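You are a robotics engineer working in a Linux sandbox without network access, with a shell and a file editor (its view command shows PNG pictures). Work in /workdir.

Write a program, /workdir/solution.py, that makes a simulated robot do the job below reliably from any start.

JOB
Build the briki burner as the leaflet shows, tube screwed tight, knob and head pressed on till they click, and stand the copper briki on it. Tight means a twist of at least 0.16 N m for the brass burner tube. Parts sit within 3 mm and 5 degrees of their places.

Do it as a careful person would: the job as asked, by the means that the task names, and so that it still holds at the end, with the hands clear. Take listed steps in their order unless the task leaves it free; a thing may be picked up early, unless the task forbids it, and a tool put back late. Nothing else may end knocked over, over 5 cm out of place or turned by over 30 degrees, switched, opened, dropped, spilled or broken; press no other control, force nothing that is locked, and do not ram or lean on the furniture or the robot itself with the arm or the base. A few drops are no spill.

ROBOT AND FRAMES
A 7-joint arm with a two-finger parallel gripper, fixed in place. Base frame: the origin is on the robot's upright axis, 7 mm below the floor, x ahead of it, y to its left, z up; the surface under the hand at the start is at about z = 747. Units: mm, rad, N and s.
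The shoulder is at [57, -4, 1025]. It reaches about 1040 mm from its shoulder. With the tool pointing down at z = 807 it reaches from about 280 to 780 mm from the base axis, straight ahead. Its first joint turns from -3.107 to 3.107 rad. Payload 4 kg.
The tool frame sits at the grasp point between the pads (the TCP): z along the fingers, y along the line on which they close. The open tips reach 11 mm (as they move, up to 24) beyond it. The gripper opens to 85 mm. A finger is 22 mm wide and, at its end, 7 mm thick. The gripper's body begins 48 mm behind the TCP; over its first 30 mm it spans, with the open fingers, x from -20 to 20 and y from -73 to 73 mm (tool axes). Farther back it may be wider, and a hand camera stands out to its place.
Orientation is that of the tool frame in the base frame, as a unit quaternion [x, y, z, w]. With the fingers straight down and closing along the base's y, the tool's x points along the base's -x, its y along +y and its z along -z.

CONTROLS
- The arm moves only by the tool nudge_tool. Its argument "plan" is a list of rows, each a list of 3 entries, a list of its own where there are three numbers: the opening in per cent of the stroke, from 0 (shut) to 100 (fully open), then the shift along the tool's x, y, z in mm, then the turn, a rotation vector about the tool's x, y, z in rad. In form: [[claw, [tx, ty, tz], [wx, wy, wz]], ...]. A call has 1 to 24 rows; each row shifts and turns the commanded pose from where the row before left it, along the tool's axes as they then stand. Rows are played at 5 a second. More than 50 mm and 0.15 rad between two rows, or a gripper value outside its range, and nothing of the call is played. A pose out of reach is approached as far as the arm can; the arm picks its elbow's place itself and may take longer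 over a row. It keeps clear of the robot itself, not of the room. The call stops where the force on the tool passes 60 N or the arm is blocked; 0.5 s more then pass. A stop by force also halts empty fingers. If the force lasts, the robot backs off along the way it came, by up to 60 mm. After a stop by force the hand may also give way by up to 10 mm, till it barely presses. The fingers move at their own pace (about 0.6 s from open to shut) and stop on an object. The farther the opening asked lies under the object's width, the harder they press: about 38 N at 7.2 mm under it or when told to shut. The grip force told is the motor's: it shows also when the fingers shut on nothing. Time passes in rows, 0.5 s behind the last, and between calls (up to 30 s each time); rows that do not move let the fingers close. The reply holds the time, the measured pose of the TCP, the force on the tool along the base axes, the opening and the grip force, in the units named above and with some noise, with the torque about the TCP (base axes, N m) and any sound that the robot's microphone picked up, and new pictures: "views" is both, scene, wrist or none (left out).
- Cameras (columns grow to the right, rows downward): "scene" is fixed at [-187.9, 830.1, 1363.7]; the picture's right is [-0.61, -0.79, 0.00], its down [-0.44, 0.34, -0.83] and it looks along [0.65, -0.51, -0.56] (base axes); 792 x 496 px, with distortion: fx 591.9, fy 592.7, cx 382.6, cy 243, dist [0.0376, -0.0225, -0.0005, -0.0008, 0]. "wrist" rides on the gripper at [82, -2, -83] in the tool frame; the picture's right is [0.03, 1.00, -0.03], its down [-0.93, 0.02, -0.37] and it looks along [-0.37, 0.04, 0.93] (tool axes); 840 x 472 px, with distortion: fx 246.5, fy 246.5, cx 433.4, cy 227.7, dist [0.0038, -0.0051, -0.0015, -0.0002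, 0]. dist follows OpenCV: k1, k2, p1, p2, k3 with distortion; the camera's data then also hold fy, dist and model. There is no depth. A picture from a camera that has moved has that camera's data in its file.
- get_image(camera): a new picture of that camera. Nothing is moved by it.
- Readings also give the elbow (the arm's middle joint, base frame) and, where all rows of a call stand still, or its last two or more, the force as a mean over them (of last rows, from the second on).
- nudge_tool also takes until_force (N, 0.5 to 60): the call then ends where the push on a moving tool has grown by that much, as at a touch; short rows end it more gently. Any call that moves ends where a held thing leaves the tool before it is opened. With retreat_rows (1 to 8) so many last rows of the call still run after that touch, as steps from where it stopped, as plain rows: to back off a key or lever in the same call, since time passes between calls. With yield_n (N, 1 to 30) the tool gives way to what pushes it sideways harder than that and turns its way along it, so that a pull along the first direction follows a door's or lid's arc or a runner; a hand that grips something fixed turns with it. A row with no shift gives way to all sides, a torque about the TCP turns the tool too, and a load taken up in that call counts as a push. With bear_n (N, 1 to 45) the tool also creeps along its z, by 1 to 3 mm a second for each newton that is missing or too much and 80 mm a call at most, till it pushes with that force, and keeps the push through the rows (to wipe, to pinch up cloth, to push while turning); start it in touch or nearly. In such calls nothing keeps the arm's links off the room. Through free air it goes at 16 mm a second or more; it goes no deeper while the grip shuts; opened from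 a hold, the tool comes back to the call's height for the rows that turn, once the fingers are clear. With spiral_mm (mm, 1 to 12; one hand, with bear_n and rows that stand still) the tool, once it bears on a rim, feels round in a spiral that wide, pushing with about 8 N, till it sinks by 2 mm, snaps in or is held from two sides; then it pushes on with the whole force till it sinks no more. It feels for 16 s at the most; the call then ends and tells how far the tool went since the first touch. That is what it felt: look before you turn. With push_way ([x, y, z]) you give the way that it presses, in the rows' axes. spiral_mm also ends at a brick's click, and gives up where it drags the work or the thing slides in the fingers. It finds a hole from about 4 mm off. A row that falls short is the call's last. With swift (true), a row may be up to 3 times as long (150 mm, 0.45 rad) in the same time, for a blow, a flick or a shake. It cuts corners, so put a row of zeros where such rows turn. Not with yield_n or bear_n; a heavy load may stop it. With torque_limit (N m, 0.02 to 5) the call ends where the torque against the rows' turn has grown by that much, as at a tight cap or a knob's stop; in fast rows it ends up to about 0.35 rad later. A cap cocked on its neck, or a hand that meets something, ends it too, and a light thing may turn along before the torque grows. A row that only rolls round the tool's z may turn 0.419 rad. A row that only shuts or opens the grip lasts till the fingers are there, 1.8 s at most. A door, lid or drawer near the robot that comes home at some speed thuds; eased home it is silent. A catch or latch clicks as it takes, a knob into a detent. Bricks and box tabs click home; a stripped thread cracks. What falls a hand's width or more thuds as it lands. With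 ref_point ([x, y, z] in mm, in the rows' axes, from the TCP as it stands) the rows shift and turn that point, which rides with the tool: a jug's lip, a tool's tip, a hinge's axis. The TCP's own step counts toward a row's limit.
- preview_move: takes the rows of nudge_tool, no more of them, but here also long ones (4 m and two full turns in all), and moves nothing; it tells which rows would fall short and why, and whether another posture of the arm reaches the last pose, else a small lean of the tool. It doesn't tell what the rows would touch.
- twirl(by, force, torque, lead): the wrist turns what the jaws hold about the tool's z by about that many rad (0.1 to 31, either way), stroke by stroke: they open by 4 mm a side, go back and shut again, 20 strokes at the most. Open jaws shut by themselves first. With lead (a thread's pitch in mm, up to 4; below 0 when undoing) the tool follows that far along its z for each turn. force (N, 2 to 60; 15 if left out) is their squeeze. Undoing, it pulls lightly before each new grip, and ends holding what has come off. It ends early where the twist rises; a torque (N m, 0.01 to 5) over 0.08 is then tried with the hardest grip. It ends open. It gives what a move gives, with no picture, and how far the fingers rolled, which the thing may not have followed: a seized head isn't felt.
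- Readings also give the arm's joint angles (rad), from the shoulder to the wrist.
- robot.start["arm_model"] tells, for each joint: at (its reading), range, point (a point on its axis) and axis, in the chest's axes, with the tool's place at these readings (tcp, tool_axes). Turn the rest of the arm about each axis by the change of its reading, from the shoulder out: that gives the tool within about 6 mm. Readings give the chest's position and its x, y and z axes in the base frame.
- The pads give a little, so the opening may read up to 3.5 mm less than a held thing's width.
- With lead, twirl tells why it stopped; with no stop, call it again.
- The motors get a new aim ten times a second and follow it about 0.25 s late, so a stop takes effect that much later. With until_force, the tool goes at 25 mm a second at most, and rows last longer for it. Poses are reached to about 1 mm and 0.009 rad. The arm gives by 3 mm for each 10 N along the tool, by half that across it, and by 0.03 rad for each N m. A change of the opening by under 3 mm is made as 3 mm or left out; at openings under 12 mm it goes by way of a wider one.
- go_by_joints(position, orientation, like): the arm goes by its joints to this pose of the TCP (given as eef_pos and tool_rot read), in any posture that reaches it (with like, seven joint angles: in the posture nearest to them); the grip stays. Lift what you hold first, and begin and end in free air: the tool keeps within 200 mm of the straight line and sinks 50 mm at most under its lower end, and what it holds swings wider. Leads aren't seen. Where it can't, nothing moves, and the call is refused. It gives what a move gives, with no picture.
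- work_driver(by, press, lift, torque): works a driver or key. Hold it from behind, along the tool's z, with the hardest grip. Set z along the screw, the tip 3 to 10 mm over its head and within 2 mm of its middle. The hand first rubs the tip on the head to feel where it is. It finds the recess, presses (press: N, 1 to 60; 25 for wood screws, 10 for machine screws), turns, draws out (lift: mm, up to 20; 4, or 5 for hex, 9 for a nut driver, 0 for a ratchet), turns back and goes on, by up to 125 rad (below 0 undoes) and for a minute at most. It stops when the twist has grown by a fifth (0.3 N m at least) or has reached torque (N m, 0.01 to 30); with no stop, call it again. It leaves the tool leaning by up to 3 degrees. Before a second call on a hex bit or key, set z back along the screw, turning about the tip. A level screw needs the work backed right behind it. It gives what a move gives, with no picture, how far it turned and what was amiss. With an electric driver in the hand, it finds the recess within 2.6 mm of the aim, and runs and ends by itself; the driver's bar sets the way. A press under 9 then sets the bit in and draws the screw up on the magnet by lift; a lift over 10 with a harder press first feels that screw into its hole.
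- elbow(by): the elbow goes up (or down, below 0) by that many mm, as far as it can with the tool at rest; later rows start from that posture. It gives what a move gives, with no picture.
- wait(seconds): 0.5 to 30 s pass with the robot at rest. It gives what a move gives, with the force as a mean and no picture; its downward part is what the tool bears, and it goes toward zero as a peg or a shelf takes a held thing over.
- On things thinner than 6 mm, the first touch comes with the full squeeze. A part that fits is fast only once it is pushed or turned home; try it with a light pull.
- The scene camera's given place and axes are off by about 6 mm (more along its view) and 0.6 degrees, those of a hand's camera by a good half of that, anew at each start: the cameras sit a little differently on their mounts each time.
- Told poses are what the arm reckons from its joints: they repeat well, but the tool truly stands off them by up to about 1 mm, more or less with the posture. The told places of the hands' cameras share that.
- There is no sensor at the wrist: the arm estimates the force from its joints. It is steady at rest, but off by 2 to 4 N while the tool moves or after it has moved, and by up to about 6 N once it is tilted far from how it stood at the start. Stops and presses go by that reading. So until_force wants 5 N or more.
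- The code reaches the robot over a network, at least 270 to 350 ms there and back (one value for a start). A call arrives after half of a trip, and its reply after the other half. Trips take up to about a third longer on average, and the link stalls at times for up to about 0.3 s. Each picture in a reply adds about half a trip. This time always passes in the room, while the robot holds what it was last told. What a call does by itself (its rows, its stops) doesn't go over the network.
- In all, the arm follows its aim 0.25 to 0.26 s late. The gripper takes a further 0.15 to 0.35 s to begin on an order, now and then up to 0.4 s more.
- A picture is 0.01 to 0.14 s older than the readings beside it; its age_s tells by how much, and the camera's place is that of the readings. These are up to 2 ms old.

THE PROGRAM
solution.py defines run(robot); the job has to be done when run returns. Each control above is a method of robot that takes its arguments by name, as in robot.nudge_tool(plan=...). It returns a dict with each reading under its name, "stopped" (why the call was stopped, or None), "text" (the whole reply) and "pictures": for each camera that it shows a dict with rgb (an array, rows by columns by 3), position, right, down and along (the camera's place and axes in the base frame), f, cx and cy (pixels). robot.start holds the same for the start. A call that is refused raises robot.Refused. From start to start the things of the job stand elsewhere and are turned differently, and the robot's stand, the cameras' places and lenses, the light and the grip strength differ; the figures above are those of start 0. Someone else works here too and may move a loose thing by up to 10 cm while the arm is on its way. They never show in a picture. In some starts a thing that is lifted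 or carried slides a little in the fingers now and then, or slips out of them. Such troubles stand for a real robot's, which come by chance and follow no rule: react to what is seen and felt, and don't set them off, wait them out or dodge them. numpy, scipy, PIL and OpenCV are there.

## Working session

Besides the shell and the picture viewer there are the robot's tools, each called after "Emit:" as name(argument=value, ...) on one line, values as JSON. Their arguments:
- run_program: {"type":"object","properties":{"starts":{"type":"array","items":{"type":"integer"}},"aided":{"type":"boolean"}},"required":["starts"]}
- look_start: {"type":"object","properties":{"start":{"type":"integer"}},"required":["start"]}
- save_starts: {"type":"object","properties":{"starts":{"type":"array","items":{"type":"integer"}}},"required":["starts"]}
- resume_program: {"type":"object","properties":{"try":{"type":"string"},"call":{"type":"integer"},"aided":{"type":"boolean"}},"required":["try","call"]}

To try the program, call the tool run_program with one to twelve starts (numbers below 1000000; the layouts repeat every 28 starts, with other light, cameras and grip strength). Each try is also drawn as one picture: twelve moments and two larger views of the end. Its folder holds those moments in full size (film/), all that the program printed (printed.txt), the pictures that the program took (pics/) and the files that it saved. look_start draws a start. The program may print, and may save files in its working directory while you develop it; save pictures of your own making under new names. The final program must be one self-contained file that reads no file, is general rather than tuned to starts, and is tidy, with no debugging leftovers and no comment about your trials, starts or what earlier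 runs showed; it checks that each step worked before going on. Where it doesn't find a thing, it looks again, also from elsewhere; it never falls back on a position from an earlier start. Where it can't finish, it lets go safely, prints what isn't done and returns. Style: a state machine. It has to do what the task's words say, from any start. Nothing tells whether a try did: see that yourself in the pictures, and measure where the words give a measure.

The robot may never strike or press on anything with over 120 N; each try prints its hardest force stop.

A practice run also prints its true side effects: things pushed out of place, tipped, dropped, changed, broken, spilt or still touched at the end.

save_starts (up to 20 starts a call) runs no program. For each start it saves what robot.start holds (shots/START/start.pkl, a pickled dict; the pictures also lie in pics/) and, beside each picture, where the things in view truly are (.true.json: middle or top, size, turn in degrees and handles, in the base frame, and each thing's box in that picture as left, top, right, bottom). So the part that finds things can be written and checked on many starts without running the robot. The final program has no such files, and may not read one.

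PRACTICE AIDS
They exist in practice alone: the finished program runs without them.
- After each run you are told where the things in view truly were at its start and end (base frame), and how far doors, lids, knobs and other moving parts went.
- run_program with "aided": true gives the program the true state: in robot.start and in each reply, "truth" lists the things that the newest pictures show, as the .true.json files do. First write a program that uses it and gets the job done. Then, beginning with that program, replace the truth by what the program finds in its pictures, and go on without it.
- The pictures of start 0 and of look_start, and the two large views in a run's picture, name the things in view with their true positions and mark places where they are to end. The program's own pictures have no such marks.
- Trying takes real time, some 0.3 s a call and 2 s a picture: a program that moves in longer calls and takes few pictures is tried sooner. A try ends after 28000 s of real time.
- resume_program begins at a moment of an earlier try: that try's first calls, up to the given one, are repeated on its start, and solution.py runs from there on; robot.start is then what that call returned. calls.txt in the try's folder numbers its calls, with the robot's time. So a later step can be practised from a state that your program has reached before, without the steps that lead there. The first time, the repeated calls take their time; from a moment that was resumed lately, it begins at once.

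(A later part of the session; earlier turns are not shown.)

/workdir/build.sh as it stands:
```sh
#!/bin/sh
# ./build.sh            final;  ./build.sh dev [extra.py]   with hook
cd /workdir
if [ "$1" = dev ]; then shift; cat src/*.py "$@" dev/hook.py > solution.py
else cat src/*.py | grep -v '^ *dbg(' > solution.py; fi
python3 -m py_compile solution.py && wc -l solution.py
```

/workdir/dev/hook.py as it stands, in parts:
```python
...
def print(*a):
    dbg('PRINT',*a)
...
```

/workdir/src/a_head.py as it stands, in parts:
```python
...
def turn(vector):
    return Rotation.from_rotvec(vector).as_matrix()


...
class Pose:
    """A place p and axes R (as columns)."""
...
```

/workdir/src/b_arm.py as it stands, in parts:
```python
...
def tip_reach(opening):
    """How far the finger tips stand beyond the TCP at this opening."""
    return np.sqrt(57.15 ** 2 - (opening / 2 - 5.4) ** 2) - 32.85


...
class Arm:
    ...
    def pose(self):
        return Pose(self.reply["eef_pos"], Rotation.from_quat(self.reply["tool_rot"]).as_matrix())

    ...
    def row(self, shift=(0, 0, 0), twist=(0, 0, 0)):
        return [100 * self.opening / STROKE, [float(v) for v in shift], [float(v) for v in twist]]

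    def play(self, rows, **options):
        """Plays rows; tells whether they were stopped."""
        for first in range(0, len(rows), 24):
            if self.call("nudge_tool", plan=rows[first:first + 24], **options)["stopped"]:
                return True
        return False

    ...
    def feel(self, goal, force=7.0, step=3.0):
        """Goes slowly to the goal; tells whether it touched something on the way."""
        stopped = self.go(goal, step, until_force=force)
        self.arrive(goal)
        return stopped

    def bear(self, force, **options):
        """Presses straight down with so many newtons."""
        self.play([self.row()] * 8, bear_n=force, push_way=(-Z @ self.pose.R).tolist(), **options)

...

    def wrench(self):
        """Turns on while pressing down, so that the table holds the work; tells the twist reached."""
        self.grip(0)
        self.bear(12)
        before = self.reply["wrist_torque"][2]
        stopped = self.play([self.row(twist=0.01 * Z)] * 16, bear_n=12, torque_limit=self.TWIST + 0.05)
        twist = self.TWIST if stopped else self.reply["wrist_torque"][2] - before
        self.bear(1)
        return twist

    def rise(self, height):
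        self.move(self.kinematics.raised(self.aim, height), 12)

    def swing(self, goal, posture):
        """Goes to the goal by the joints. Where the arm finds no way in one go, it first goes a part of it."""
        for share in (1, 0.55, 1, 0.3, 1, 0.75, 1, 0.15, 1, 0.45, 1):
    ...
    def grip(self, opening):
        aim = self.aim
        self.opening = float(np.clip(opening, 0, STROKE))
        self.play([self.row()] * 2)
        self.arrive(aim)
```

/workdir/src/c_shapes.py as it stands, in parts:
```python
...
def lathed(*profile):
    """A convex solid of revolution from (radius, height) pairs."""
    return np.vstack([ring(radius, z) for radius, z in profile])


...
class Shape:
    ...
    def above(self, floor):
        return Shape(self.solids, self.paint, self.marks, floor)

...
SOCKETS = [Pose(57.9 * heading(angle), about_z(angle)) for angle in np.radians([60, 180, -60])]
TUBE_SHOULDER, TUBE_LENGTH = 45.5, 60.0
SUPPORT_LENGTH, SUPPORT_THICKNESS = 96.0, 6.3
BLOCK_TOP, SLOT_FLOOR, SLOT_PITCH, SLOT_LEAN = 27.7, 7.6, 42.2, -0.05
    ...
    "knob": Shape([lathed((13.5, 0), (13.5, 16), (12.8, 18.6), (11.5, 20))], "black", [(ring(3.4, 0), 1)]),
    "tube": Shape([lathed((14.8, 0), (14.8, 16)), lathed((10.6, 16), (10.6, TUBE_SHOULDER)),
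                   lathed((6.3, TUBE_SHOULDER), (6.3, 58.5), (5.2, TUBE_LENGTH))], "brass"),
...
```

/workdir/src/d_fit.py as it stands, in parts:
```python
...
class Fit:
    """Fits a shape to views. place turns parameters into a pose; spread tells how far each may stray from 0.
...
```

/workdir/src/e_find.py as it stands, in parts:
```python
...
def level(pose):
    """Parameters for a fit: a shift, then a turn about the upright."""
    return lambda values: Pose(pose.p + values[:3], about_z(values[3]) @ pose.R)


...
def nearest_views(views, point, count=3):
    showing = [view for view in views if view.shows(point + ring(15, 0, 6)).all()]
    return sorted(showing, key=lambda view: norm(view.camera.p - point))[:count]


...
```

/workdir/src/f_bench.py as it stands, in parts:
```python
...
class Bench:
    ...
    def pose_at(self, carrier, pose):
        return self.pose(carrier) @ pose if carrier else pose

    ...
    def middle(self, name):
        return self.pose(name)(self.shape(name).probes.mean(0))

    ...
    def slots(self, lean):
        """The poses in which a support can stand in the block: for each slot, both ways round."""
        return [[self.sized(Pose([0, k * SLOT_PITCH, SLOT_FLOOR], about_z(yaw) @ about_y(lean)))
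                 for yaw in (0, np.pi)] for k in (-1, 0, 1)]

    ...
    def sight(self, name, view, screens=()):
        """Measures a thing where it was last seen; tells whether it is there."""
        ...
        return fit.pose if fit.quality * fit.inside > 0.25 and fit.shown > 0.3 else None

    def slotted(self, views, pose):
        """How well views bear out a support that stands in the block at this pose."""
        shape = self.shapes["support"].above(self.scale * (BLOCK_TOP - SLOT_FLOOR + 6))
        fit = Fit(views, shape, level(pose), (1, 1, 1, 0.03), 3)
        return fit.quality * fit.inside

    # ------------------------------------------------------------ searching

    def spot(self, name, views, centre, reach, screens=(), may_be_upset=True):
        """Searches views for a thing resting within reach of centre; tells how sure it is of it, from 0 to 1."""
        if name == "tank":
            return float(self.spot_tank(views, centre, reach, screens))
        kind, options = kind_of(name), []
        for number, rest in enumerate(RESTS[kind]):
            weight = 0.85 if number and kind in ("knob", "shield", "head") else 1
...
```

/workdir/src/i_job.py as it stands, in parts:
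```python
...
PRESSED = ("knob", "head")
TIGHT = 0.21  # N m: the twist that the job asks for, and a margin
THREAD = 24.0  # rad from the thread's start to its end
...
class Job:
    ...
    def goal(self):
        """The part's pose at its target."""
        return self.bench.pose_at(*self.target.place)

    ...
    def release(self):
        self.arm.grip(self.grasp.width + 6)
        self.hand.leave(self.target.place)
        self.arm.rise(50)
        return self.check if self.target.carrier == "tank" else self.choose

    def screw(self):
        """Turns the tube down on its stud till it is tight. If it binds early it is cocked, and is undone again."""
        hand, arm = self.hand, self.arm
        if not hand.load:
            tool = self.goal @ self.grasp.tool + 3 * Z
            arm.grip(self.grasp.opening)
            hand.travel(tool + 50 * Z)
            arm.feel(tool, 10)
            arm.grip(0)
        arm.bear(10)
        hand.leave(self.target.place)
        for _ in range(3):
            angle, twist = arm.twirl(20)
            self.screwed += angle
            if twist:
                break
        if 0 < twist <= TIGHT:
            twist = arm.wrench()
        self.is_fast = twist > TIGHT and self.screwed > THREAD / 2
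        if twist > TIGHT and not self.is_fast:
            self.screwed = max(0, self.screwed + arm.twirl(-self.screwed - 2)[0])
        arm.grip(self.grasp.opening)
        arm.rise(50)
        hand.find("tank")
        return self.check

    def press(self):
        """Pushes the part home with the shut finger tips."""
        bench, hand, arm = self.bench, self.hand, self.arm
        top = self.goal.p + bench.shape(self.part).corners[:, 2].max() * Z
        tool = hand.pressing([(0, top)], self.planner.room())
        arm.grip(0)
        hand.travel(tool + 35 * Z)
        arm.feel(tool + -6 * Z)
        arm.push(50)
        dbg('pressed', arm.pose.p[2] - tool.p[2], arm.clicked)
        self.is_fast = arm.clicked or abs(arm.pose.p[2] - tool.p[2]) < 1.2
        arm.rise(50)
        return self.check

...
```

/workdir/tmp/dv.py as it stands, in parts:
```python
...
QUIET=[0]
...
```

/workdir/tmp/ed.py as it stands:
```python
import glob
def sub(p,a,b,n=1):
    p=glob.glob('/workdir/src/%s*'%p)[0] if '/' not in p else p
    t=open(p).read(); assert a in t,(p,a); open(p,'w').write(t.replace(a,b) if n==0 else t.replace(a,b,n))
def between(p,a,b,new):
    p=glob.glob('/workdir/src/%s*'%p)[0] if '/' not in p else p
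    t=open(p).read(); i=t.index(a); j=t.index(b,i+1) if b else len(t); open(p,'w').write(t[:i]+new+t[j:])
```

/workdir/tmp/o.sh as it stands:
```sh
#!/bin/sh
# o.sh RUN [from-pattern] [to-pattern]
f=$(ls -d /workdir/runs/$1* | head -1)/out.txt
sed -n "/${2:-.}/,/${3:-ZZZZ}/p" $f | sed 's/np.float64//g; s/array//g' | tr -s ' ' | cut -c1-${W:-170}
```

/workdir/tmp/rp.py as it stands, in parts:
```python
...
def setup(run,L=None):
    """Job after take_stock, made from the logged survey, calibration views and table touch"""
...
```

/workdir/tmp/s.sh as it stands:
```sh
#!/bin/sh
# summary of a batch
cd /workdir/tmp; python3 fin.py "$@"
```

```bash
cd /workdir && grep -E '^M|\||grip|feel' runs/029_start64/out.txt | cut -c1-170
```

```text
M start tz 0.000 F [-0.01  0.56  1.43] hand -123.9 tank 75.0 tube 5.0 [793.0, 848.0] None
  #2 grip  t313 [423.0, 515.3, 837.7] F [-0.1, 0.6, 1.6] w 20.0 q3 0.54
      | fingers rolled: 5.62
      | strokes: 4
      | stopped: the twist at the wrist rose to the torque asked for
M twirled tz 0.100 F [-0.62  1.33  1.19] hand -27.7 tank 75.0 tube 41.0 [792.0, 847.0] None
  #5 grip  t354 [422.8, 515.8, 837.0] F [-0.6, 1.3, 1.2] w 35.9 q3 0.15
  #6 go<feel {'until_force': 8} t356 [423.0, 515.7, 822.3] F [0.3, 2.0, 1.1] w 35.9 q3 0.15
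  #7 grip  t358 [423.1, 515.7, 823.1] F [0.2, 1.8, 1.5] w 26.7 q3 0.15
M gripped tz 0.100 F [0.31 1.89 1.55] hand -27.7 tank 75.0 tube 41.0 [792.0, 847.0] None
M borne tz 0.060 F [-2.   -1.26 11.44] hand -27.8 tank 75.0 tube 41.0 [792.0, 847.0] None
M 0 tz 0.240 F [-3.31 -2.43 11.34] hand -29.4 tank 75.0 tube 40.0 [792.0, 847.0] None
M 1 tz 0.270 F [-2.91 -1.86 11.55] hand -31.6 tank 75.0 tube 38.0 [792.0, 847.0] None
M 2 tz 0.170 F [-2.24 -1.37 10.75] hand -33.6 tank 75.0 tube 38.0 [792.0, 847.0] None
M 3 tz 0.300 F [-2.52 -1.33 11.43] hand -35.2 tank 75.0 tube 38.0 [792.0, 847.0] None
M 4 tz 0.240 F [-3.25 -1.84 11.33] hand -37.2 tank 75.0 tube 36.0 [792.0, 847.0] None
M 5 tz 0.250 F [-1.67 -2.54 11.4 ] hand -39.6 tank 75.0 tube 34.0 [792.0, 847.0] None
M 6 tz 0.220 F [-1.67 -2.26 11.56] hand -41.3 tank 75.0 tube 33.0 [792.0, 847.0] None
M 7 tz 0.280 F [-2.31 -1.69 11.47] hand -43.3 tank 75.0 tube 31.0 [792.0, 847.0] None
M 8 tz 0.300 F [-2.34 -1.79 11.94] hand -45.2 tank 75.0 tube 29.0 [792.0, 847.0] None
M 9 tz 0.420 F [-2.16 -2.05 11.68] hand -47.2 tank 74.0 tube 28.0 [792.0, 847.0] None
M 10 tz 0.390 F [-1.1  -1.46 10.77] hand -49.0 tank 73.0 tube 27.0 [792.0, 847.0] None
M 11 tz 0.400 F [-1.03 -1.27  8.58] hand -51.2 tank 72.0 tube 26.0 [792.0, 847.0] None
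M 12 tz 0.250 F [-1.33 -1.02  8.99] hand -53.1 tank 70.0 tube 25.0 [792.0, 847.0] None
M 13 tz 0.270 F [-0.86 -0.42  8.27] hand -54.9 tank 69.0 tube 23.0 [792.0, 847.0] None
M 14 tz 0.420 F [0.6  0.93 8.06] hand -56.7 tank 67.0 tube 22.0 [792.0, 847.0] None
M 15 tz 0.320 F [-0.97 -0.45  9.67] hand -59.2 tank 65.0 tube 19.0 [792.0, 847.0] None
M 16 tz 0.240 F [-0.09  0.21  8.91] hand -61.1 tank 64.0 tube 18.0 [792.0, 847.0] None
M 17 tz 0.270 F [-0.12  0.61  9.28] hand -62.8 tank 62.0 tube 17.0 [792.0, 847.0] None
M 18 tz 0.340 F [-0.12  0.74  9.27] hand -65.1 tank 61.0 tube 15.0 [792.0, 847.0] None
M 19 tz 0.330 F [-0.06  1.6   9.23] hand -67.0 tank 59.0 tube 13.0 [792.0, 847.0] None
M 20 tz 0.390 F [-1.16  0.58  7.98] hand -69.1 tank 57.0 tube 11.0 [792.0, 847.0] None
M 21 tz 0.340 F [-0.49  1.3   8.54] hand -71.0 tank 56.0 tube 10.0 [792.0, 847.0] None
M 22 tz 0.380 F [-0.64  0.87  8.91] hand -73.2 tank 54.0 tube 8.0 [792.0, 847.0] None
M 23 tz 0.360 F [-0.71  1.73  8.2 ] hand -75.0 tank 53.0 tube 7.0 [792.0, 847.0] None
M eased tz 0.090 F [0.14 4.91 1.18] hand -75.5 tank 52.0 tube 6.0 [792.0, 847.0] None
  #61 grip  t448 [422.4, 515.8, 821.6] F [0.1, 2.0, 0.8] w 40.5 q3 0.34
M open tz 0.030 F [0.09 2.03 0.76] hand -75.5 tank 52.0 tube 6.0 [792.0, 847.0] None
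```

```bash
cd /workdir/tmp && python3 - <<'E'
from ed import *
between('b_','    def wrench(self):','    def rise(','''    def wrench(self):
        """Turns on while pressing down, so that the table holds the work; tells the twist reached."""
        self.grip(0)
        self.bear(20)
        readings = []
        for angle in [0] * 4 + [0.04] * 10:
            self.play([self.row(twist=angle * Z), self.row()])
            readings.append(self.reply["wrist_torque"][2])
            twist = np.mean(readings[-3:]) - np.mean(readings[:4])
            if twist > self.TWIST:
                break
        self.bear(1)
        return twist

''')
sub('i_','''        if 0 < twist <= TIGHT:
            twist = arm.wrench()
''','''        if 0 < twist <= TIGHT:
            twist = self.tighten_by_knurl()
''')
sub('i_','''    def press(self):''','''    def tighten_by_knurl(self):
        """Takes the tube where it gives most leverage, for when the pads or the tank slip; tells the twist."""
        arm, width = self.arm, 2 * KNURL_RADIUS * self.bench.scale
        arm.grip(width + 9)
        arm.feel(arm.pose + (self.goal.p[2] + 9 * self.bench.scale + tip_reach(width) - arm.pose.p[2]) * Z, 8)
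        return arm.wrench()

    def press(self):''')
sub('i_','TIGHT = 0.21 ','TIGHT = 0.2 ')
sub('c_','TUBE_SHOULDER, TUBE_LENGTH = 45.5, 60.0','KNURL_RADIUS, TUBE_SHOULDER, TUBE_LENGTH = 14.8, 45.5, 60.0')
sub('c_','lathed((14.8, 0), (14.8, 16))','lathed((KNURL_RADIUS, 0), (KNURL_RADIUS, 16))')
between('f_','    def slotted(','    # ------------------------------------------------------------ searching','''    def slotted(self, views, pose):
        """How well views bear out a support that stands in the block at this pose, or leans aside from it."""
        shape = self.shapes["support"].above(self.scale * (BLOCK_TOP - SLOT_FLOOR + 6))
        fits = [Fit(views, shape, level(pose @ Pose(R=turn(lean * X))), (1, 1, 1, 0.03), 3) for lean in (0, -0.06, 0.06)]
        return max(fit.quality * fit.inside for fit in fits)

''')
sub('i_','''        return self.check if self.target.carrier == "tank" else self.choose
''','''        return {"tank": self.check, "block": self.find, None: self.choose}[self.target.carrier]
''')
E
cat > s1.py <<'E'
from rp import *
QUIET[0]=1
job,L,P,V=setup('027_start64');b=job.bench
for k in (47,48,59,60,65,66,72):
    v=V(k);b.sight('block',v)
    print(k,np.array([[b.slotted([v],b.pose_at('block',p)) for p in w] for w in b.slots(SLOT_LEAN)]).ravel())
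for ks in ((63,64),(69,70)):
    vs=[V(k) for k in ks];b.sight('block',vs[0])
    print(ks,np.array([[b.slotted(vs,b.pose_at('block',p)) for p in w] for w in b.slots(SLOT_LEAN)]).ravel())
for run in ('026_start65','026_start69','026_start71','020_start36','008_start47','008_start45'):
    job,L,P,V=setup(run);b=job.bench;vs=nearest_views(job.overview,b.middle('block')+50*Z)
    print(run,np.array([[b.slotted(vs,b.pose_at('block',p)) for p in w] for w in b.slots(SLOT_LEAN)]).ravel())
E
OMP_NUM_THREADS=1 python3 s1.py; cd ..; ./build.sh dev
```

```text
47 [0.98 0.32 0.02 0.01 0.06 0.  ]
48 [0.96 0.29 0.01 0.01 0.   0.  ]
59 [0.98 0.23 0.02 0.01 0.1  0.01]
60 [0.95 0.23 0.02 0.02 0.   0.  ]
65 [0.94 0.2  0.03 0.01 0.08 0.  ]
66 [0.95 0.26 0.02 0.02 0.   0.  ]
72 [0.95 0.26 0.02 0.02 0.   0.  ]
(63, 64) [0.9  0.29 0.16 0.21 0.03 0.05]
(69, 70) [0.88 0.24 0.18 0.21 0.03 0.04]
026_start65 [0.34 0.98 0.25 0.99 0.19 0.95]
026_start69 [0.3  0.9  0.32 0.9  0.26 0.96]
026_start71 [0.32 0.93 0.32 0.94 0.2  0.96]
020_start36 [0.68 0.35 0.76 0.28 0.79 0.27]
008_start47 [0.82 0.31 0.88 0.31 0.83 0.39]
008_start45 [0.22 0.82 0.23 0.97 0.24 0.99]
1952 solution.py
```

Emit:
run_program(starts=[64,69,76,77,78,79,80,81,82,83,59,60], aided=true)

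```text
start 64: the program ran to its end; ended at 634 s after 275 calls; force stops 0; side effects: none; picture: runs/030_start64/film.png
truly, at the start (base frame, mm): blue burner tank middle [424.0, 516.0, 768.0], turned 77.0 degrees; steel wind shield middle [313.0, 265.0, 742.0], turned -113.0 degrees; black pot support middle [413.0, 165.0, 785.0], turned -39.0 degrees; black pot support middle [438.0, 195.0, 785.0], turned -39.0 degrees; black pot support middle [462.0, 225.0, 785.0], turned -39.0 degrees; copper briki middle [662.0, 308.0, 784.0], turned 10.0 degrees; black valve knob middle [548.0, 375.0, 743.0], turned 130.0 degrees; brass burner tube middle [305.0, 426.0, 746.0], turned 47.0 degrees; brass burner head middle [357.0, 332.0, 743.0], turned 32.0 degrees; small parts block middle [450.0, 185.0, 746.0], turned -39.0 degrees; kitchen roll middle [646.0, 92.0, 849.0], turned -42.0 degrees
truly, at the end (base frame, mm): blue burner tank middle [425.0, 515.0, 768.0], turned 39.0 degrees; steel wind shield middle [425.0, 515.0, 840.0], turned -110.0 degrees; black pot support middle [411.0, 478.0, 821.0], turned -111.0 degrees; black pot support middle [463.0, 521.0, 821.0], turned 9.0 degrees; black pot support middle [400.0, 545.0, 821.0], turned 129.0 degrees; copper briki middle [463.0, 521.0, 914.0], turned 10.0 degrees; black valve knob middle [454.0, 479.0, 789.0], turned 141.0 degrees; brass burner tube middle [425.0, 515.0, 819.0], turned -32.0 degrees; brass burner head middle [425.0, 515.0, 844.0], turned 40.0 degrees; blue trough lid middle [267.0, 602.0, 749.0], turned 59.0 degrees; briki burner leaflet middle [693.0, 592.0, 860.0], turned -42.0 degrees; batter sieve middle [199.0, 627.0, 744.0], turned 59.0 degrees

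start 69: the program ran to its end; ended at 703 s after 288 calls; force stops 1, the hardest at 60 N; side effects: none; picture: runs/030_start69/film.png
truly, at the start (base frame, mm): blue burner tank middle [463.0, 256.0, 768.0], turned -79.0 degrees; steel wind shield middle [638.0, 350.0, 740.0], turned -30.0 degrees; black pot support middle [749.0, 160.0, 786.0], turned -99.0 degrees; black pot support middle [789.0, 153.0, 786.0], turned -99.0 degrees; black pot support middle [830.0, 146.0, 786.0], turned -99.0 degrees; copper briki middle [588.0, 144.0, 785.0], turned -145.0 degrees; black valve knob middle [484.0, 429.0, 741.0], turned -111.0 degrees; brass burner tube middle [298.0, 441.0, 744.0], turned 156.0 degrees; brass burner head middle [558.0, 473.0, 741.0], turned 89.0 degrees; small parts block middle [787.0, 136.0, 745.0], turned -99.0 degrees
truly, at the end (base frame, mm): blue burner tank middle [463.0, 256.0, 768.0], turned -79.0 degrees; steel wind shield middle [463.0, 256.0, 844.0], turned -34.0 degrees; black pot support middle [503.0, 264.0, 824.0], turned 11.0 degrees; black pot support middle [436.0, 287.0, 824.0], turned 131.0 degrees; black pot support middle [449.0, 217.0, 824.0], turned -109.0 degrees; copper briki middle [450.0, 216.0, 924.0], turned -108.0 degrees; black valve knob middle [414.0, 246.0, 791.0], turned -115.0 degrees; brass burner tube middle [463.0, 256.0, 822.0], turned 64.0 degrees; brass burner head middle [463.0, 256.0, 849.0], turned 70.0 degrees

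start 76: the program ran to its end; ended at 660 s after 257 calls; force stops 0; side effects: none; picture: runs/030_start76/film.png
truly, at the start (base frame, mm): blue burner tank middle [562.0, 449.0, 772.0], turned -68.0 degrees; steel wind shield middle [432.0, 557.0, 743.0], turned 59.0 degrees; black pot support middle [494.0, 170.0, 790.0], turned -34.0 degrees; black pot support middle [518.0, 205.0, 790.0], turned -34.0 degrees; black pot support middle [542.0, 240.0, 790.0], turned -34.0 degrees; copper briki middle [724.0, 313.0, 789.0], turned -31.0 degrees; black valve knob middle [499.0, 315.0, 744.0], turned -101.0 degrees; brass burner tube middle [368.0, 678.0, 747.0], turned 71.0 degrees; brass burner head middle [292.0, 348.0, 744.0], turned -83.0 degrees; pepper mill middle [276.0, 496.0, 824.0], turned -173.0 degrees; brass thumb nut middle [70.0, 550.0, 743.0], turned -41.0 degrees; blue trough lid middle [251.0, 644.0, 749.0], turned 48.0 degrees; brass thumb nut middle [-11.0, 585.0, 743.0], turned -72.0 degrees; batter sieve middle [188.0, 699.0, 744.0], turned 55.0 degrees; batter trough middle [110.0, 729.0, 758.0], turned 52.0 degrees
truly, at the end (base frame, mm): blue burner tank middle [562.0, 449.0, 772.0], turned -68.0 degrees; steel wind shield middle [562.0, 449.0, 851.0], turned -3.0 degrees; black pot support middle [556.0, 408.0, 830.0], turned -98.0 degrees; black pot support middle [529.0, 476.0, 830.0], turned 142.0 degrees; black pot support middle [601.0, 465.0, 830.0], turned 22.0 degrees; copper briki middle [556.0, 406.0, 933.0], turned -98.0 degrees; black valve knob middle [515.0, 431.0, 795.0], turned -138.0 degrees; brass burner tube middle [562.0, 449.0, 828.0], turned 38.0 degrees; brass burner head middle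 [562.0, 449.0, 857.0], turned -85.0 degrees; briki burner leaflet middle [729.0, 591.0, 858.0], turned -39.0 degrees; pepper mill middle [276.0, 496.0, 824.0], turned -173.0 degrees; small parts block middle [532.0, 196.0, 748.0], turned -34.0 degrees

start 77: the program ran to its end; ended at 628 s after 253 calls; force stops 0; side effects: none; picture: runs/030_start77/film.png
truly, at the start (base frame, mm): blue burner tank middle [542.0, 403.0, 771.0], turned 61.0 degrees; steel wind shield middle [431.0, 263.0, 742.0], turned 116.0 degrees; black pot support middle [445.0, 160.0, 790.0], turned -46.0 degrees; black pot support middle [475.0, 190.0, 790.0], turned -46.0 degrees; black pot support middle [506.0, 219.0, 790.0], turned -46.0 degrees; copper briki middle [665.0, 254.0, 788.0], turned 113.0 degrees; black valve knob middle [349.0, 368.0, 743.0], turned -22.0 degrees; brass burner tube middle [330.0, 542.0, 746.0], turned -39.0 degrees; brass burner head middle [427.0, 558.0, 743.0], turned 134.0 degrees; small parts block middle [487.0, 177.0, 747.0], turned -46.0 degrees; tumbler middle [200.0, 500.0, 779.0], turned 0.0 degrees
truly, at the end (base frame, mm): blue burner tank middle [542.0, 403.0, 771.0], turned 61.0 degrees; steel wind shield middle [542.0, 404.0, 851.0], turned 56.0 degrees; black pot support middle [578.0, 425.0, 829.0], turned 31.0 degrees; black pot support middle [504.0, 423.0, 829.0], turned 151.0 degrees; black pot support middle [542.0, 361.0, 829.0], turned -89.0 degrees; copper briki middle [580.0, 426.0, 933.0], turned 30.0 degrees; black valve knob middle [587.0, 378.0, 795.0], turned -38.0 degrees; brass burner tube middle [542.0, 403.0, 828.0], turned -137.0 degrees; brass burner head middle [542.0, 403.0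, 855.0], turned 120.0 degrees; briki burner leaflet middle [739.0, 586.0, 865.0], turned -48.0 degrees; small parts block middle [487.0, 177.0, 747.0], turned -46.0 degrees

start 78: the program ran to its end; ended at 674 s after 254 calls; force stops 0; side effects: none; picture: runs/030_start78/film.png
truly, at the start (base frame, mm): blue burner tank middle [459.0, 175.0, 780.0], turned -154.0 degrees; steel wind shield middle [524.0, 431.0, 751.0], turned 82.0 degrees; black pot support middle [605.0, 46.0, 798.0], turned -46.0 degrees; black pot support middle [635.0, 75.0, 798.0], turned -46.0 degrees; black pot support middle [666.0, 105.0, 798.0], turned -46.0 degrees; copper briki middle [735.0, 179.0, 797.0], turned 139.0 degrees; black valve knob middle [656.0, 280.0, 752.0], turned 125.0 degrees; brass burner tube middle [525.0, 308.0, 755.0], turned -62.0 degrees; brass burner head middle [537.0, 19.0, 752.0], turned 46.0 degrees; small parts block middle [647.0, 63.0, 756.0], turned -46.0 degrees
truly, at the end (base frame, mm): blue burner tank middle [459.0, 175.0, 780.0], turned -161.0 degrees; steel wind shield middle [459.0, 176.0, 859.0], turned 41.0 degrees; black pot support middle [605.0, 46.0, 798.0], turned -46.0 degrees; black pot support middle [635.0, 75.0, 798.0], turned -46.0 degrees; black pot support middle [666.0, 105.0, 798.0], turned -46.0 degrees; copper briki middle [738.0, 177.0, 797.0], turned 138.0 degrees; black valve knob middle [442.0, 223.0, 803.0], turned -77.0 degrees; brass burner tube middle [459.0, 175.0, 836.0], turned 172.0 degrees

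start 79: the program ran to its end; ended at 1383 s after 590 calls; force stops 0; side effects: none; picture: runs/030_start79/film.png
truly, at the start (base frame, mm): blue burner tank middle [555.0, 347.0, 780.0], turned 60.0 degrees; steel wind shield middle [272.0, 463.0, 750.0], turned 137.0 degrees; black pot support middle [721.0, 244.0, 799.0], turned -174.0 degrees; black pot support middle [726.0, 201.0, 799.0], turned -174.0 degrees; black pot support middle [730.0, 158.0, 799.0], turned -174.0 degrees; copper briki middle [566.0, 153.0, 798.0], turned 54.0 degrees; black valve knob middle [393.0, 348.0, 752.0], turned -44.0 degrees; brass burner tube middle [381.0, 529.0, 755.0], turned 92.0 degrees; brass burner head middle [334.0, 374.0, 752.0], turned -34.0 degrees; small parts block middle [708.0, 199.0, 756.0], turned -174.0 degrees
truly, at the end (base frame, mm): blue burner tank middle [554.0, 347.0, 780.0], turned 60.0 degrees; steel wind shield middle [555.0, 347.0, 860.0], turned 91.0 degrees; black pot support middle [517.0, 369.0, 839.0], turned 150.0 degrees; black pot support middle [554.0, 303.0, 839.0], turned -90.0 degrees; black pot support middle [592.0, 368.0, 839.0], turned 30.0 degrees; copper briki middle [593.0, 369.0, 944.0], turned 29.0 degrees; black valve knob middle [599.0, 321.0, 804.0], turned 0.0 degrees; small parts block middle [699.0, 195.0, 756.0], turned -178.0 degrees

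start 80: the program ran to its end; ended at 602 s after 250 calls; force stops 0; side effects: none; picture: runs/030_start80/film.png
truly, at the start (base frame, mm): blue burner tank middle [556.0, 372.0, 775.0], turned 40.0 degrees; steel wind shield middle [434.0, 188.0, 747.0], turned -64.0 degrees; black pot support middle [748.0, 183.0, 793.0], turned 47.0 degrees; black pot support middle [718.0, 211.0, 793.0], turned 47.0 degrees; black pot support middle [688.0, 239.0, 793.0], turned 47.0 degrees; copper briki middle [616.0, 96.0, 792.0], turned 22.0 degrees; black valve knob middle [540.0, 134.0, 748.0], turned -133.0 degrees; brass burner tube middle [380.0, 463.0, 751.0], turned 40.0 degrees; brass burner head middle [295.0, 290.0, 748.0], turned -78.0 degrees
truly, at the end (base frame, mm): blue burner tank middle [556.0, 372.0, 775.0], turned 40.0 degrees; steel wind shield middle [557.0, 372.0, 851.0], turned -54.0 degrees; black pot support middle [597.0, 379.0, 831.0], turned 10.0 degrees; black pot support middle [530.0, 403.0, 831.0], turned 130.0 degrees; black pot support middle [543.0, 333.0, 831.0], turned -110.0 degrees; copper briki middle [597.0, 379.0, 931.0], turned 11.0 degrees; black valve knob middle [588.0, 334.0, 798.0], turned -34.0 degrees; brass burner tube middle [556.0, 372.0, 829.0], turned 26.0 degrees; brass burner head middle [556.0, 372.0, 856.0], turned -83.0 degrees; briki burner leaflet middle [772.0, 508.0, 873.0], turned -37.0 degrees; small parts block middle [728.0, 223.0, 752.0], turned 47.0 degrees

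start 81: the program ran to its end; ended at 821 s after 325 calls; force stops 0; side effects: none; picture: runs/030_start81/film.png
truly, at the start (base frame, mm): blue burner tank middle [522.0, 475.0, 781.0], turned 105.0 degrees; steel wind shield middle [192.0, 486.0, 754.0], turned 144.0 degrees; black pot support middle [719.0, 279.0, 798.0], turned 42.0 degrees; black pot support middle [692.0, 308.0, 798.0], turned 42.0 degrees; black pot support middle [666.0, 337.0, 798.0], turned 42.0 degrees; copper briki middle [520.0, 199.0, 797.0], turned -123.0 degrees; black valve knob middle [413.0, 341.0, 755.0], turned 21.0 degrees; brass burner tube middle [323.0, 404.0, 758.0], turned 160.0 degrees; brass burner head middle [311.0, 555.0, 755.0], turned -38.0 degrees; small parts block middle [704.0, 319.0, 759.0], turned 42.0 degrees
truly, at the end (base frame, mm): blue burner tank middle [522.0, 475.0, 781.0], turned 100.0 degrees; steel wind shield middle [522.0, 476.0, 854.0], turned 139.0 degrees; black pot support middle [482.0, 468.0, 835.0], turned -170.0 degrees; black pot support middle [548.0, 445.0, 835.0], turned -50.0 degrees; black pot support middle [535.0, 514.0, 835.0], turned 70.0 degrees; copper briki middle [535.0, 514.0, 931.0], turned 71.0 degrees; black valve knob middle [568.0, 484.0, 803.0], turned 17.0 degrees; brass burner tube middle [522.0, 475.0, 833.0], turned -55.0 degrees; brass burner head middle [522.0, 475.0, 859.0], turned 17.0 degrees; briki burner leaflet middle [633.0, 688.0, 873.0], turned -41.0 degrees; small parts block middle [704.0, 318.0, 759.0], turned 42.0 degrees

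start 82: the program ran to its end; ended at 669 s after 257 calls; force stops 0; side effects: none; picture: runs/030_start82/film.png
truly, at the start (base frame, mm): blue burner tank middle [381.0, 321.0, 783.0], turned -166.0 degrees; steel wind shield middle [321.0, 540.0, 755.0], turned -143.0 degrees; black pot support middle [527.0, 177.0, 801.0], turned -59.0 degrees; black pot support middle [563.0, 198.0, 801.0], turned -59.0 degrees; black pot support middle [598.0, 219.0, 801.0], turned -59.0 degrees; copper briki middle [763.0, 189.0, 800.0], turned -32.0 degrees; black valve knob middle [271.0, 432.0, 757.0], turned -86.0 degrees; brass burner tube middle [463.0, 438.0, 759.0], turned -98.0 degrees; brass burner head middle [509.0, 501.0, 757.0], turned 44.0 degrees; brass thumb nut middle [61.0, 508.0, 756.0], turned -85.0 degrees; blue trough lid middle [259.0, 611.0, 762.0], turned 45.0 degrees; batter sieve middle [219.0, 666.0, 758.0], turned 46.0 degrees; brass thumb nut middle [7.0, 641.0, 756.0], turned -34.0 degrees; batter trough middle [150.0, 707.0, 771.0], turned 45.0 degrees; nozzle bar middle [91.0, 778.0, 762.0], turned 39.0 degrees; brass nozzle middle [-60.0, 728.0, 776.0], turned 44.0 degrees
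truly, at the end (base frame, mm): blue burner tank middle [382.0, 322.0, 783.0], turned -169.0 degrees; steel wind shield middle [382.0, 322.0, 860.0], turned -72.0 degrees; black pot support middle [343.0, 335.0, 840.0], turned 161.0 degrees; black pot support middle [389.0, 281.0, 840.0], turned -79.0 degrees; black pot support middle [413.0, 348.0, 840.0], turned 41.0 degrees; copper briki middle [342.0, 337.0, 940.0], turned 160.0 degrees; black valve knob middle [372.0, 370.0, 806.0], turned -104.0 degrees; brass burner tube middle [382.0, 322.0, 838.0], turned 60.0 degrees; brass burner head middle [382.0, 322.0, 865.0], turned -110.0 degrees; small parts block middle [571.0, 184.0, 760.0], turned -59.0 degrees

start 83: the program ran to its end; ended at 619 s after 243 calls; force stops 0; side effects: none; picture: runs/030_start83/film.png
truly, at the start (base frame, mm): blue burner tank middle [424.0, 436.0, 775.0], turned -27.0 degrees; steel wind shield middle [365.0, 594.0, 749.0], turned -33.0 degrees; black pot support middle [703.0, 321.0, 791.0], turned 48.0 degrees; black pot support middle [674.0, 347.0, 791.0], turned 48.0 degrees; black pot support middle [646.0, 372.0, 791.0], turned 48.0 degrees; copper briki middle [548.0, 297.0, 791.0], turned 58.0 degrees; black valve knob middle [188.0, 445.0, 750.0], turned -123.0 degrees; brass burner tube middle [228.0, 497.0, 753.0], turned -157.0 degrees; brass burner head middle [284.0, 291.0, 750.0], turned -25.0 degrees; pepper mill middle [375.0, 238.0, 831.0], turned 164.0 degrees; green coffee pack middle [454.0, -290.0, 760.0], turned -29.0 degrees
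truly, at the end (base frame, mm): blue burner tank middle [422.0, 436.0, 775.0], turned -28.0 degrees; steel wind shield middle [422.0, 437.0, 846.0], turned -62.0 degrees; black pot support middle [384.0, 435.0, 827.0], turned -179.0 degrees; black pot support middle [442.0, 404.0, 827.0], turned -58.0 degrees; black pot support middle [418.0, 609.0, 760.0], turned 22.0 degrees; copper briki middle [557.0, 537.0, 791.0], turned -49.0 degrees; black valve knob middle [400.0, 396.0, 796.0], turned -151.0 degrees; brass burner tube middle [422.0, 436.0, 825.0], turned 18.0 degrees; brass burner head middle [422.0, 436.0, 850.0], turned -83.0 degrees; pepper mill middle [375.0, 238.0, 831.0], turned 164.0 degrees

start 59: the program ran to its end; ended at 641 s after 241 calls; force stops 0; side effects: none; picture: runs/030_start59/film.png
truly, at the start (base frame, mm): blue burner tank middle [398.0, 257.0, 784.0], turned 22.0 degrees; steel wind shield middle [570.0, 392.0, 756.0], turned 168.0 degrees; black pot support middle [698.0, 164.0, 802.0], turned 161.0 degrees; black pot support middle [684.0, 126.0, 802.0], turned 161.0 degrees; black pot support middle [671.0, 87.0, 802.0], turned 161.0 degrees; copper briki middle [541.0, 177.0, 801.0], turned 36.0 degrees; black valve knob middle [344.0, 464.0, 757.0], turned 1.0 degrees; brass burner tube middle [310.0, 405.0, 760.0], turned -147.0 degrees; brass burner head middle [532.0, 530.0, 757.0], turned 67.0 degrees; small parts block middle [669.0, 131.0, 761.0], turned 161.0 degrees; tumbler middle [830.0, -38.0, 794.0], turned -59.0 degrees
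truly, at the end (base frame, mm): blue burner tank middle [397.0, 257.0, 784.0], turned 21.0 degrees; steel wind shield middle [397.0, 257.0, 860.0], turned 175.0 degrees; black pot support middle [437.0, 251.0, 839.0], turned -9.0 degrees; black pot support middle [372.0, 225.0, 839.0], turned -129.0 degrees; copper briki middle [439.0, 251.0, 938.0], turned -10.0 degrees; black valve knob middle [415.0, 211.0, 806.0], turned -53.0 degrees; brass burner tube middle [397.0, 257.0, 838.0], turned 80.0 degrees; brass burner head middle [397.0, 257.0, 864.0], turned -62.0 degrees

start 60: the program ran to its end; ended at 611 s after 259 calls; force stops 0; side effects: none; picture: runs/030_start60/film.png
truly, at the start (base frame, mm): blue burner tank middle [468.0, 478.0, 780.0], turned -119.0 degrees; steel wind shield middle [381.0, 600.0, 754.0], turned -56.0 degrees; black pot support middle [644.0, 242.0, 796.0], turned -101.0 degrees; black pot support middle [681.0, 234.0, 796.0], turned -101.0 degrees; black pot support middle [719.0, 227.0, 796.0], turned -101.0 degrees; copper briki middle [550.0, 361.0, 795.0], turned -148.0 degrees; black valve knob middle [223.0, 525.0, 755.0], turned -85.0 degrees; brass burner tube middle [456.0, 272.0, 758.0], turned 158.0 degrees; brass burner head middle [366.0, 406.0, 755.0], turned 64.0 degrees; brass thumb nut middle [43.0, 572.0, 754.0], turned -46.0 degrees; blue trough lid middle [219.0, 621.0, 761.0], turned 51.0 degrees; batter sieve middle [189.0, 705.0, 756.0], turned 47.0 degrees; batter trough middle [129.0, 747.0, 771.0], turned 47.0 degrees; brass thumb nut middle [-59.0, 679.0, 754.0], turned -14.0 degrees
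truly, at the end (base frame, mm): blue burner tank middle [468.0, 477.0, 780.0], turned -119.0 degrees; steel wind shield middle [469.0, 478.0, 851.0], turned -100.0 degrees; black pot support middle [468.0, 515.0, 832.0], turned 91.0 degrees; black pot support middle [502.0, 459.0, 832.0], turned -29.0 degrees; black pot support middle [436.0, 458.0, 832.0], turned -149.0 degrees; copper briki middle [434.0, 457.0, 924.0], turned -150.0 degrees; black valve knob middle [428.0, 499.0, 801.0], turned 172.0 degrees; brass burner tube middle [468.0, 477.0, 830.0], turned 34.0 degrees; brass burner head middle [468.0, 477.0, 855.0], turned 65.0 degrees; briki burner leaflet middle [640.0, 645.0, 873.0], turned -55.0 degrees
```

```bash
cd /workdir && rm -rf keep/src030 && cp -r src keep/src030; tmp/s.sh 030; W=170 tmp/o.sh 030_start78 "STATE choose head" | head -90
```

```text
030_start59 L3 t641 F33 snaps2 ref0 briki off1.4 yaw-1 tilt0 dz 1 1 0 0 -0,-1,-1 -0
     1 shield: it is no longer where it was seen
030_start60 L4 t611 F40 snaps2 ref1 briki off0.3 yaw-1 tilt0 dz 1 1 -0 0 -0,-0,-0 0
030_start64 L8 t634 F34 snaps2 ref0 briki off1.4 yaw1 tilt0 dz 0 1 -0 0 0,0,0 0
     1 stopped: it turns too hard, or the strokes slip, at about 0.21 N m
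     1 briki: it is no longer where it was seen
030_start69 L13 t703 F23 snaps2 ref1 briki off0.6 yaw1 tilt0 dz 1 1 -0 -0 -1,0,-1 -0
     1 shield: it is no longer where it was seen
030_start76 L20 t660 F30 snaps2 ref0 briki off0.4 yaw0 tilt0 dz 1 1 -0 1 0,0,0 1
030_start77 L21 t628 F31 snaps2 ref0 briki off0.9 yaw-1 tilt0 dz 0 0 -1 -0 -1,-1,-1 0
030_start78 L22 t674 F38 snaps1 ref1 briki off312.7 yaw-31 tilt0 dz 1 1 -0 -807 -40,-40,-40 -143
     1 knob: it is no longer where it was seen
     1 heard: thud
     1 head: it slipped out of the fingers
     1 heard: thud
     7 head: it was not found
     1 Not done: head, support 1, support 2, support 3, briki.
030_start79 L23 t1383 F18 snaps2 ref1 briki off0.3 yaw-1 tilt0 dz -0 0 -0 -0 -1,0,-1 -1
     1 shield: it is no longer where it was seen
030_start80 L24 t602 F34 snaps2 ref0 briki off1.4 yaw1 tilt0 dz 1 1 -0 -0 0,0,0 -0
030_start81 L25 t821 F34 snaps2 ref0 briki off0.5 yaw1 tilt0 dz 0 0 -1 -1 0,0,0 1
     1 head: it slipped out of the fingers
     1 head: the fingers did not close on it
     1 head: it slipped out of the fingers
030_start82 L26 t668 F35 snaps2 ref0 briki off0.5 yaw-1 tilt0 dz -0 1 -1 -1 -1,-1,-1 -1
     2 tube: it slipped out of the fingers
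030_start83 L27 t619 F32 snaps2 ref0 briki off170.3 yaw9 tilt0 dz 1 1 0 1 0,0,-42 -128
     1 shield: it is no longer where it was seen
     1 support 1: it slipped out of the fingers
STATE choose head
grasp 0.15 ('0.00', ([ 0.04, 0.75, 0. , 1.75, -0. , 0.64, -2.13]))
STATE approach head
 #114 grip<approach t435 [457.9, 174.3, 914.8] F [1.1, -2.1, -0.9] w 54.4 q3 -0.01
 #115 swing<travel<approach t442 [535.1, 19.9, 899.1] F [2.7, 2.6, 0.2] w 54.4 q3 0.04
 #116 go<move<travel t443 [535.1, 19.8, 878.8] F [2.5, 0.7, 1.3] w 54.4 q3 0.04
sight head [1.05 0.75 0. 0. ] q 1.00 in 0.98 shown 1.00 ERR [-0.6 1. -0.9] 0.0 tilt 0
 #117 go<move<approach t445 [536.9, 19.9, 814.2] F [2.1, 0.1, 0.7] w 54.4 q3 0.04
sight head [0.37 0.57 0. 0. ] q 1.00 in 0.98 shown 1.00 ERR [-0.2 1.6 -0.9] 0.0 tilt 0
STATE pick head
 #118 go<move<pick t447 [537.1, 20.9, 804.2] F [3.6, -0.6, -0.7] w 54.4 q3 0.04
 #119 go<feel<pick {'until_force': 10} t450 [536.5, 21.0, 769.0] F [1.9, -0.8, 1.6] w 54.4 q3 0.03
 #120 grip<pick t452 [536.8, 20.8, 769.4] F [2.7, 0.0, 1.2] w 35.5 q3 0.04
 #121 go<move<rise t454 [537.1, 21.5, 814.2] F [0.9, 0.7, -1.8] w 35.5 q3 0.05
STATE carry head
 #122 go<move<travel t456 [536.9, 20.8, 914.6] F [1.6, -0.4, -2.9] w 35.5 q3 0.04
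 #123 swing<travel<carry t458 [526.8, 52.9, 915.7] F [1.2, -0.2, 0.3] w 0.0 q3 0.02
 | heard: thud
 | stopped: the held thing left the tool; the commanded pose is now the measured one
PRINT head: it slipped out of the fingers
STATE recover head
 #124 grip<recover t459 [526.8, 52.4, 915.6] F [1.3, -0.6, 0.3] w 0.0 q3 0.02
 | heard: thud
 #125 go<move<rise t461 [526.0, 52.3, 965.2] F [2.2, 0.1, -0.3] w 0.0 q3 0.03
STATE find head
 #126 swing<travel<look_at t467 [480.1, 32.2, 912.2] F [1.7, 1.7, 1.1] w 0.0 q3 -0.03
spot head []
 #127 swing<travel<look_at t474 [516.9, -13.4, 973.0] F [2.6, 0.8, 0.8] w 0.0 q3 -0.02
spot head []
 #128 swing<travel<look_at t486 [509.7, 83.4, 972.6] F [0.9, 0.1, 0.1] w 0.0 q3 0.05
spot head []
 #129 swing<travel<look_at t494 [479.9, 32.8, 1073.0] F [2.8, -0.3, 0.1] w 0.0 q3 -0.05
spot head []
STATE survey head
 #130 swing<survey<survey t499 [360.6, 358.9, 1078.3] F [2.1, 0.5, 0.0] w 0.0 q3 -0.04
 #131 swing<survey<survey t502 [494.3, 174.6, 1078.3] F [1.7, 1.5, -1.1] w 0.0 q3 0.05
 #132 swing<survey<survey t505 [624.3, 250.9, 1067.2] F [0.6, 1.2, 0.1] w 0.0 q3 -0.01
 #133 swing<survey<survey t508 [473.1, 458.8, 1067.7] F [1.7, -0.5, -0.4] w 0.0 q3 -0.02
 #134 swing<survey<survey t510 [250.8, 587.7, 1067.7] F [2.6, -0.1, 1.0] w 0.0 q3 -0.02
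 #135 swing<survey<survey t513 [157.8, 456.8, 1078.7] F [2.6, 1.4, -0.7] w 0.0 q3 -0.02
STATE take_stock head
spot drum (([456.97, 174.02, 740.96]), (0.24111280487670722))
tank [ 0.15 -0.85 0. -0. ] q 1.00 n 86 shown 0.68 ERR [-1.9 -1.8 0. ] -0.2 tilt 0
tank [ 0.15 -0.85 0. -0.01] q 1.00 n 86 shown 0.68 ERR [-1.9 -1.8 0. ] -0.2 tilt 0
spot block [([645.0, 62.0, 741.0], 0, 0.62), ([645.0, 62.0, 741.0], 0, 0.59)] 
slots [0.81 0.73 0.79]
spot briki [([769.0, 146.0, 741.0], 0, 0.42)] ERR [-1.6 -0.9 -0.4] -0.3 tilt 0
spot head []
STATE choose head
PRINT head: it was not found
STATE recover head
STATE find head
STATE survey head
 #136 swing<survey<survey t525 [479.9, 205.7, 1079.0] F [2.8, 0.1, -0.1] w 0.0 q3 0.02
 #137 swing<survey<survey t528 [527.5, -16.8, 1079.1] F [2.6, 1.9, 1.5] w 0.0 q3 0.04
 #138 swing<survey<survey t530 [677.7, -0.1, 1066.9] F [0.2, 1.1, 0.6] w 0.0 q3 0.03
 #139 swing<survey<survey t532 [624.3, 251.7, 1067.4] F [1.1, 0.5, -1.2] w 0.0 q3 -0.03
 #140 swing<survey<survey t536 [473.6, 458.8, 1067.3] F [1.2, 0.7, -1.2] w 0.0 q3 -0.02
 #141 swing<survey<survey t538 [335.6, 378.0, 1079.0] F [3.0, 1.3, 1.4] w 0.0 q3 -0.09
STATE take_stock head
spot drum (([457.42, 174.4 , 740.96]), (0.21267105749255732))
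tank [ 1.22 -0. 0. 0.02] q 0.85 n 82 shown 0.65 ERR [-0.4 -0.6 0. ] 0.7 tilt 0
tank [1.29 0.02 0. 0. ] q 0.83 n 84 shown 0.66 ERR [-0.3 -0.6 0. ] 0.7 tilt 0
spot block [([646.0, 62.0, 741.0], 0, 0.5), ([646.0, 62.0, 741.0], 0, 0.5)] 
slots [0.87 0.88 0.87]
spot briki [([772.0, 146.0, 741.0], 0, 0.46), ([771.0, 147.0, 741.0], 0, 0.29)] ERR [ 0.6 -1.1 -0.4] -0.6 tilt 0
spot head []
STATE choose head
PRINT head: it was not found
STATE recover head
STATE find head
STATE survey head
 #142 swing<survey<survey t550 [428.1, 288.2, 1078.9] F [1.6, 2.3, 0.5] w 0.0 q3 0.03
 #143 swing<survey<survey t552 [520.3, 81.1, 1080.0] F [2.3, 0.2, -0.3] w 0.0 q3 0.03
 #144 swing<survey<survey t554 [664.3, 129.0, 1067.2] F [1.3, 0.6, -0.4] w 0.0 q3 0.02
 #145 swing<survey<survey t558 [559.8, 362.5, 1066.7] F [2.9, 0.7, -1.5] w 0.0 q3 -0.01
 #146 swing<survey<survey t560 [368.5, 534.7, 1067.9] F [1.6, 0.1, -0.1] w 0.0 q3 0.00
 #147 swing<survey<survey t563 [250.5, 427.8, 1079.5] F [1.7, -0.2, 0.5] w 0.0 q3 -0.07
STATE take_stock head
spot drum (([457.55, 174.35, 740.96]), (0.1818688893509128))
tank [ 0.79 0.12 0. -0. ] q 0.92 n 130 shown 0.67 ERR [-0.7 -0.5 0. ] 0.5 tilt 0
tank [ 0.79 0.12 0. -0. ] q 0.92 n 130 shown 0.67 ERR [-0.7 -0.5 0. ] 0.5 tilt 0
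spot block [([645.0, 62.0, 741.0], 0, 0.49), ([645.0, 62.0, 741.0], 0, 0.48)] 
slots [0.85 0.81 0.7 ]
spot briki [([771.0, 147.0, 741.0], 0, 0.46)] ERR [-0.3 -0.8 -0.4] -0.3 tilt 0
spot head []
STATE choose head
PRINT head: it was not found
STATE recover head
STATE find head
```

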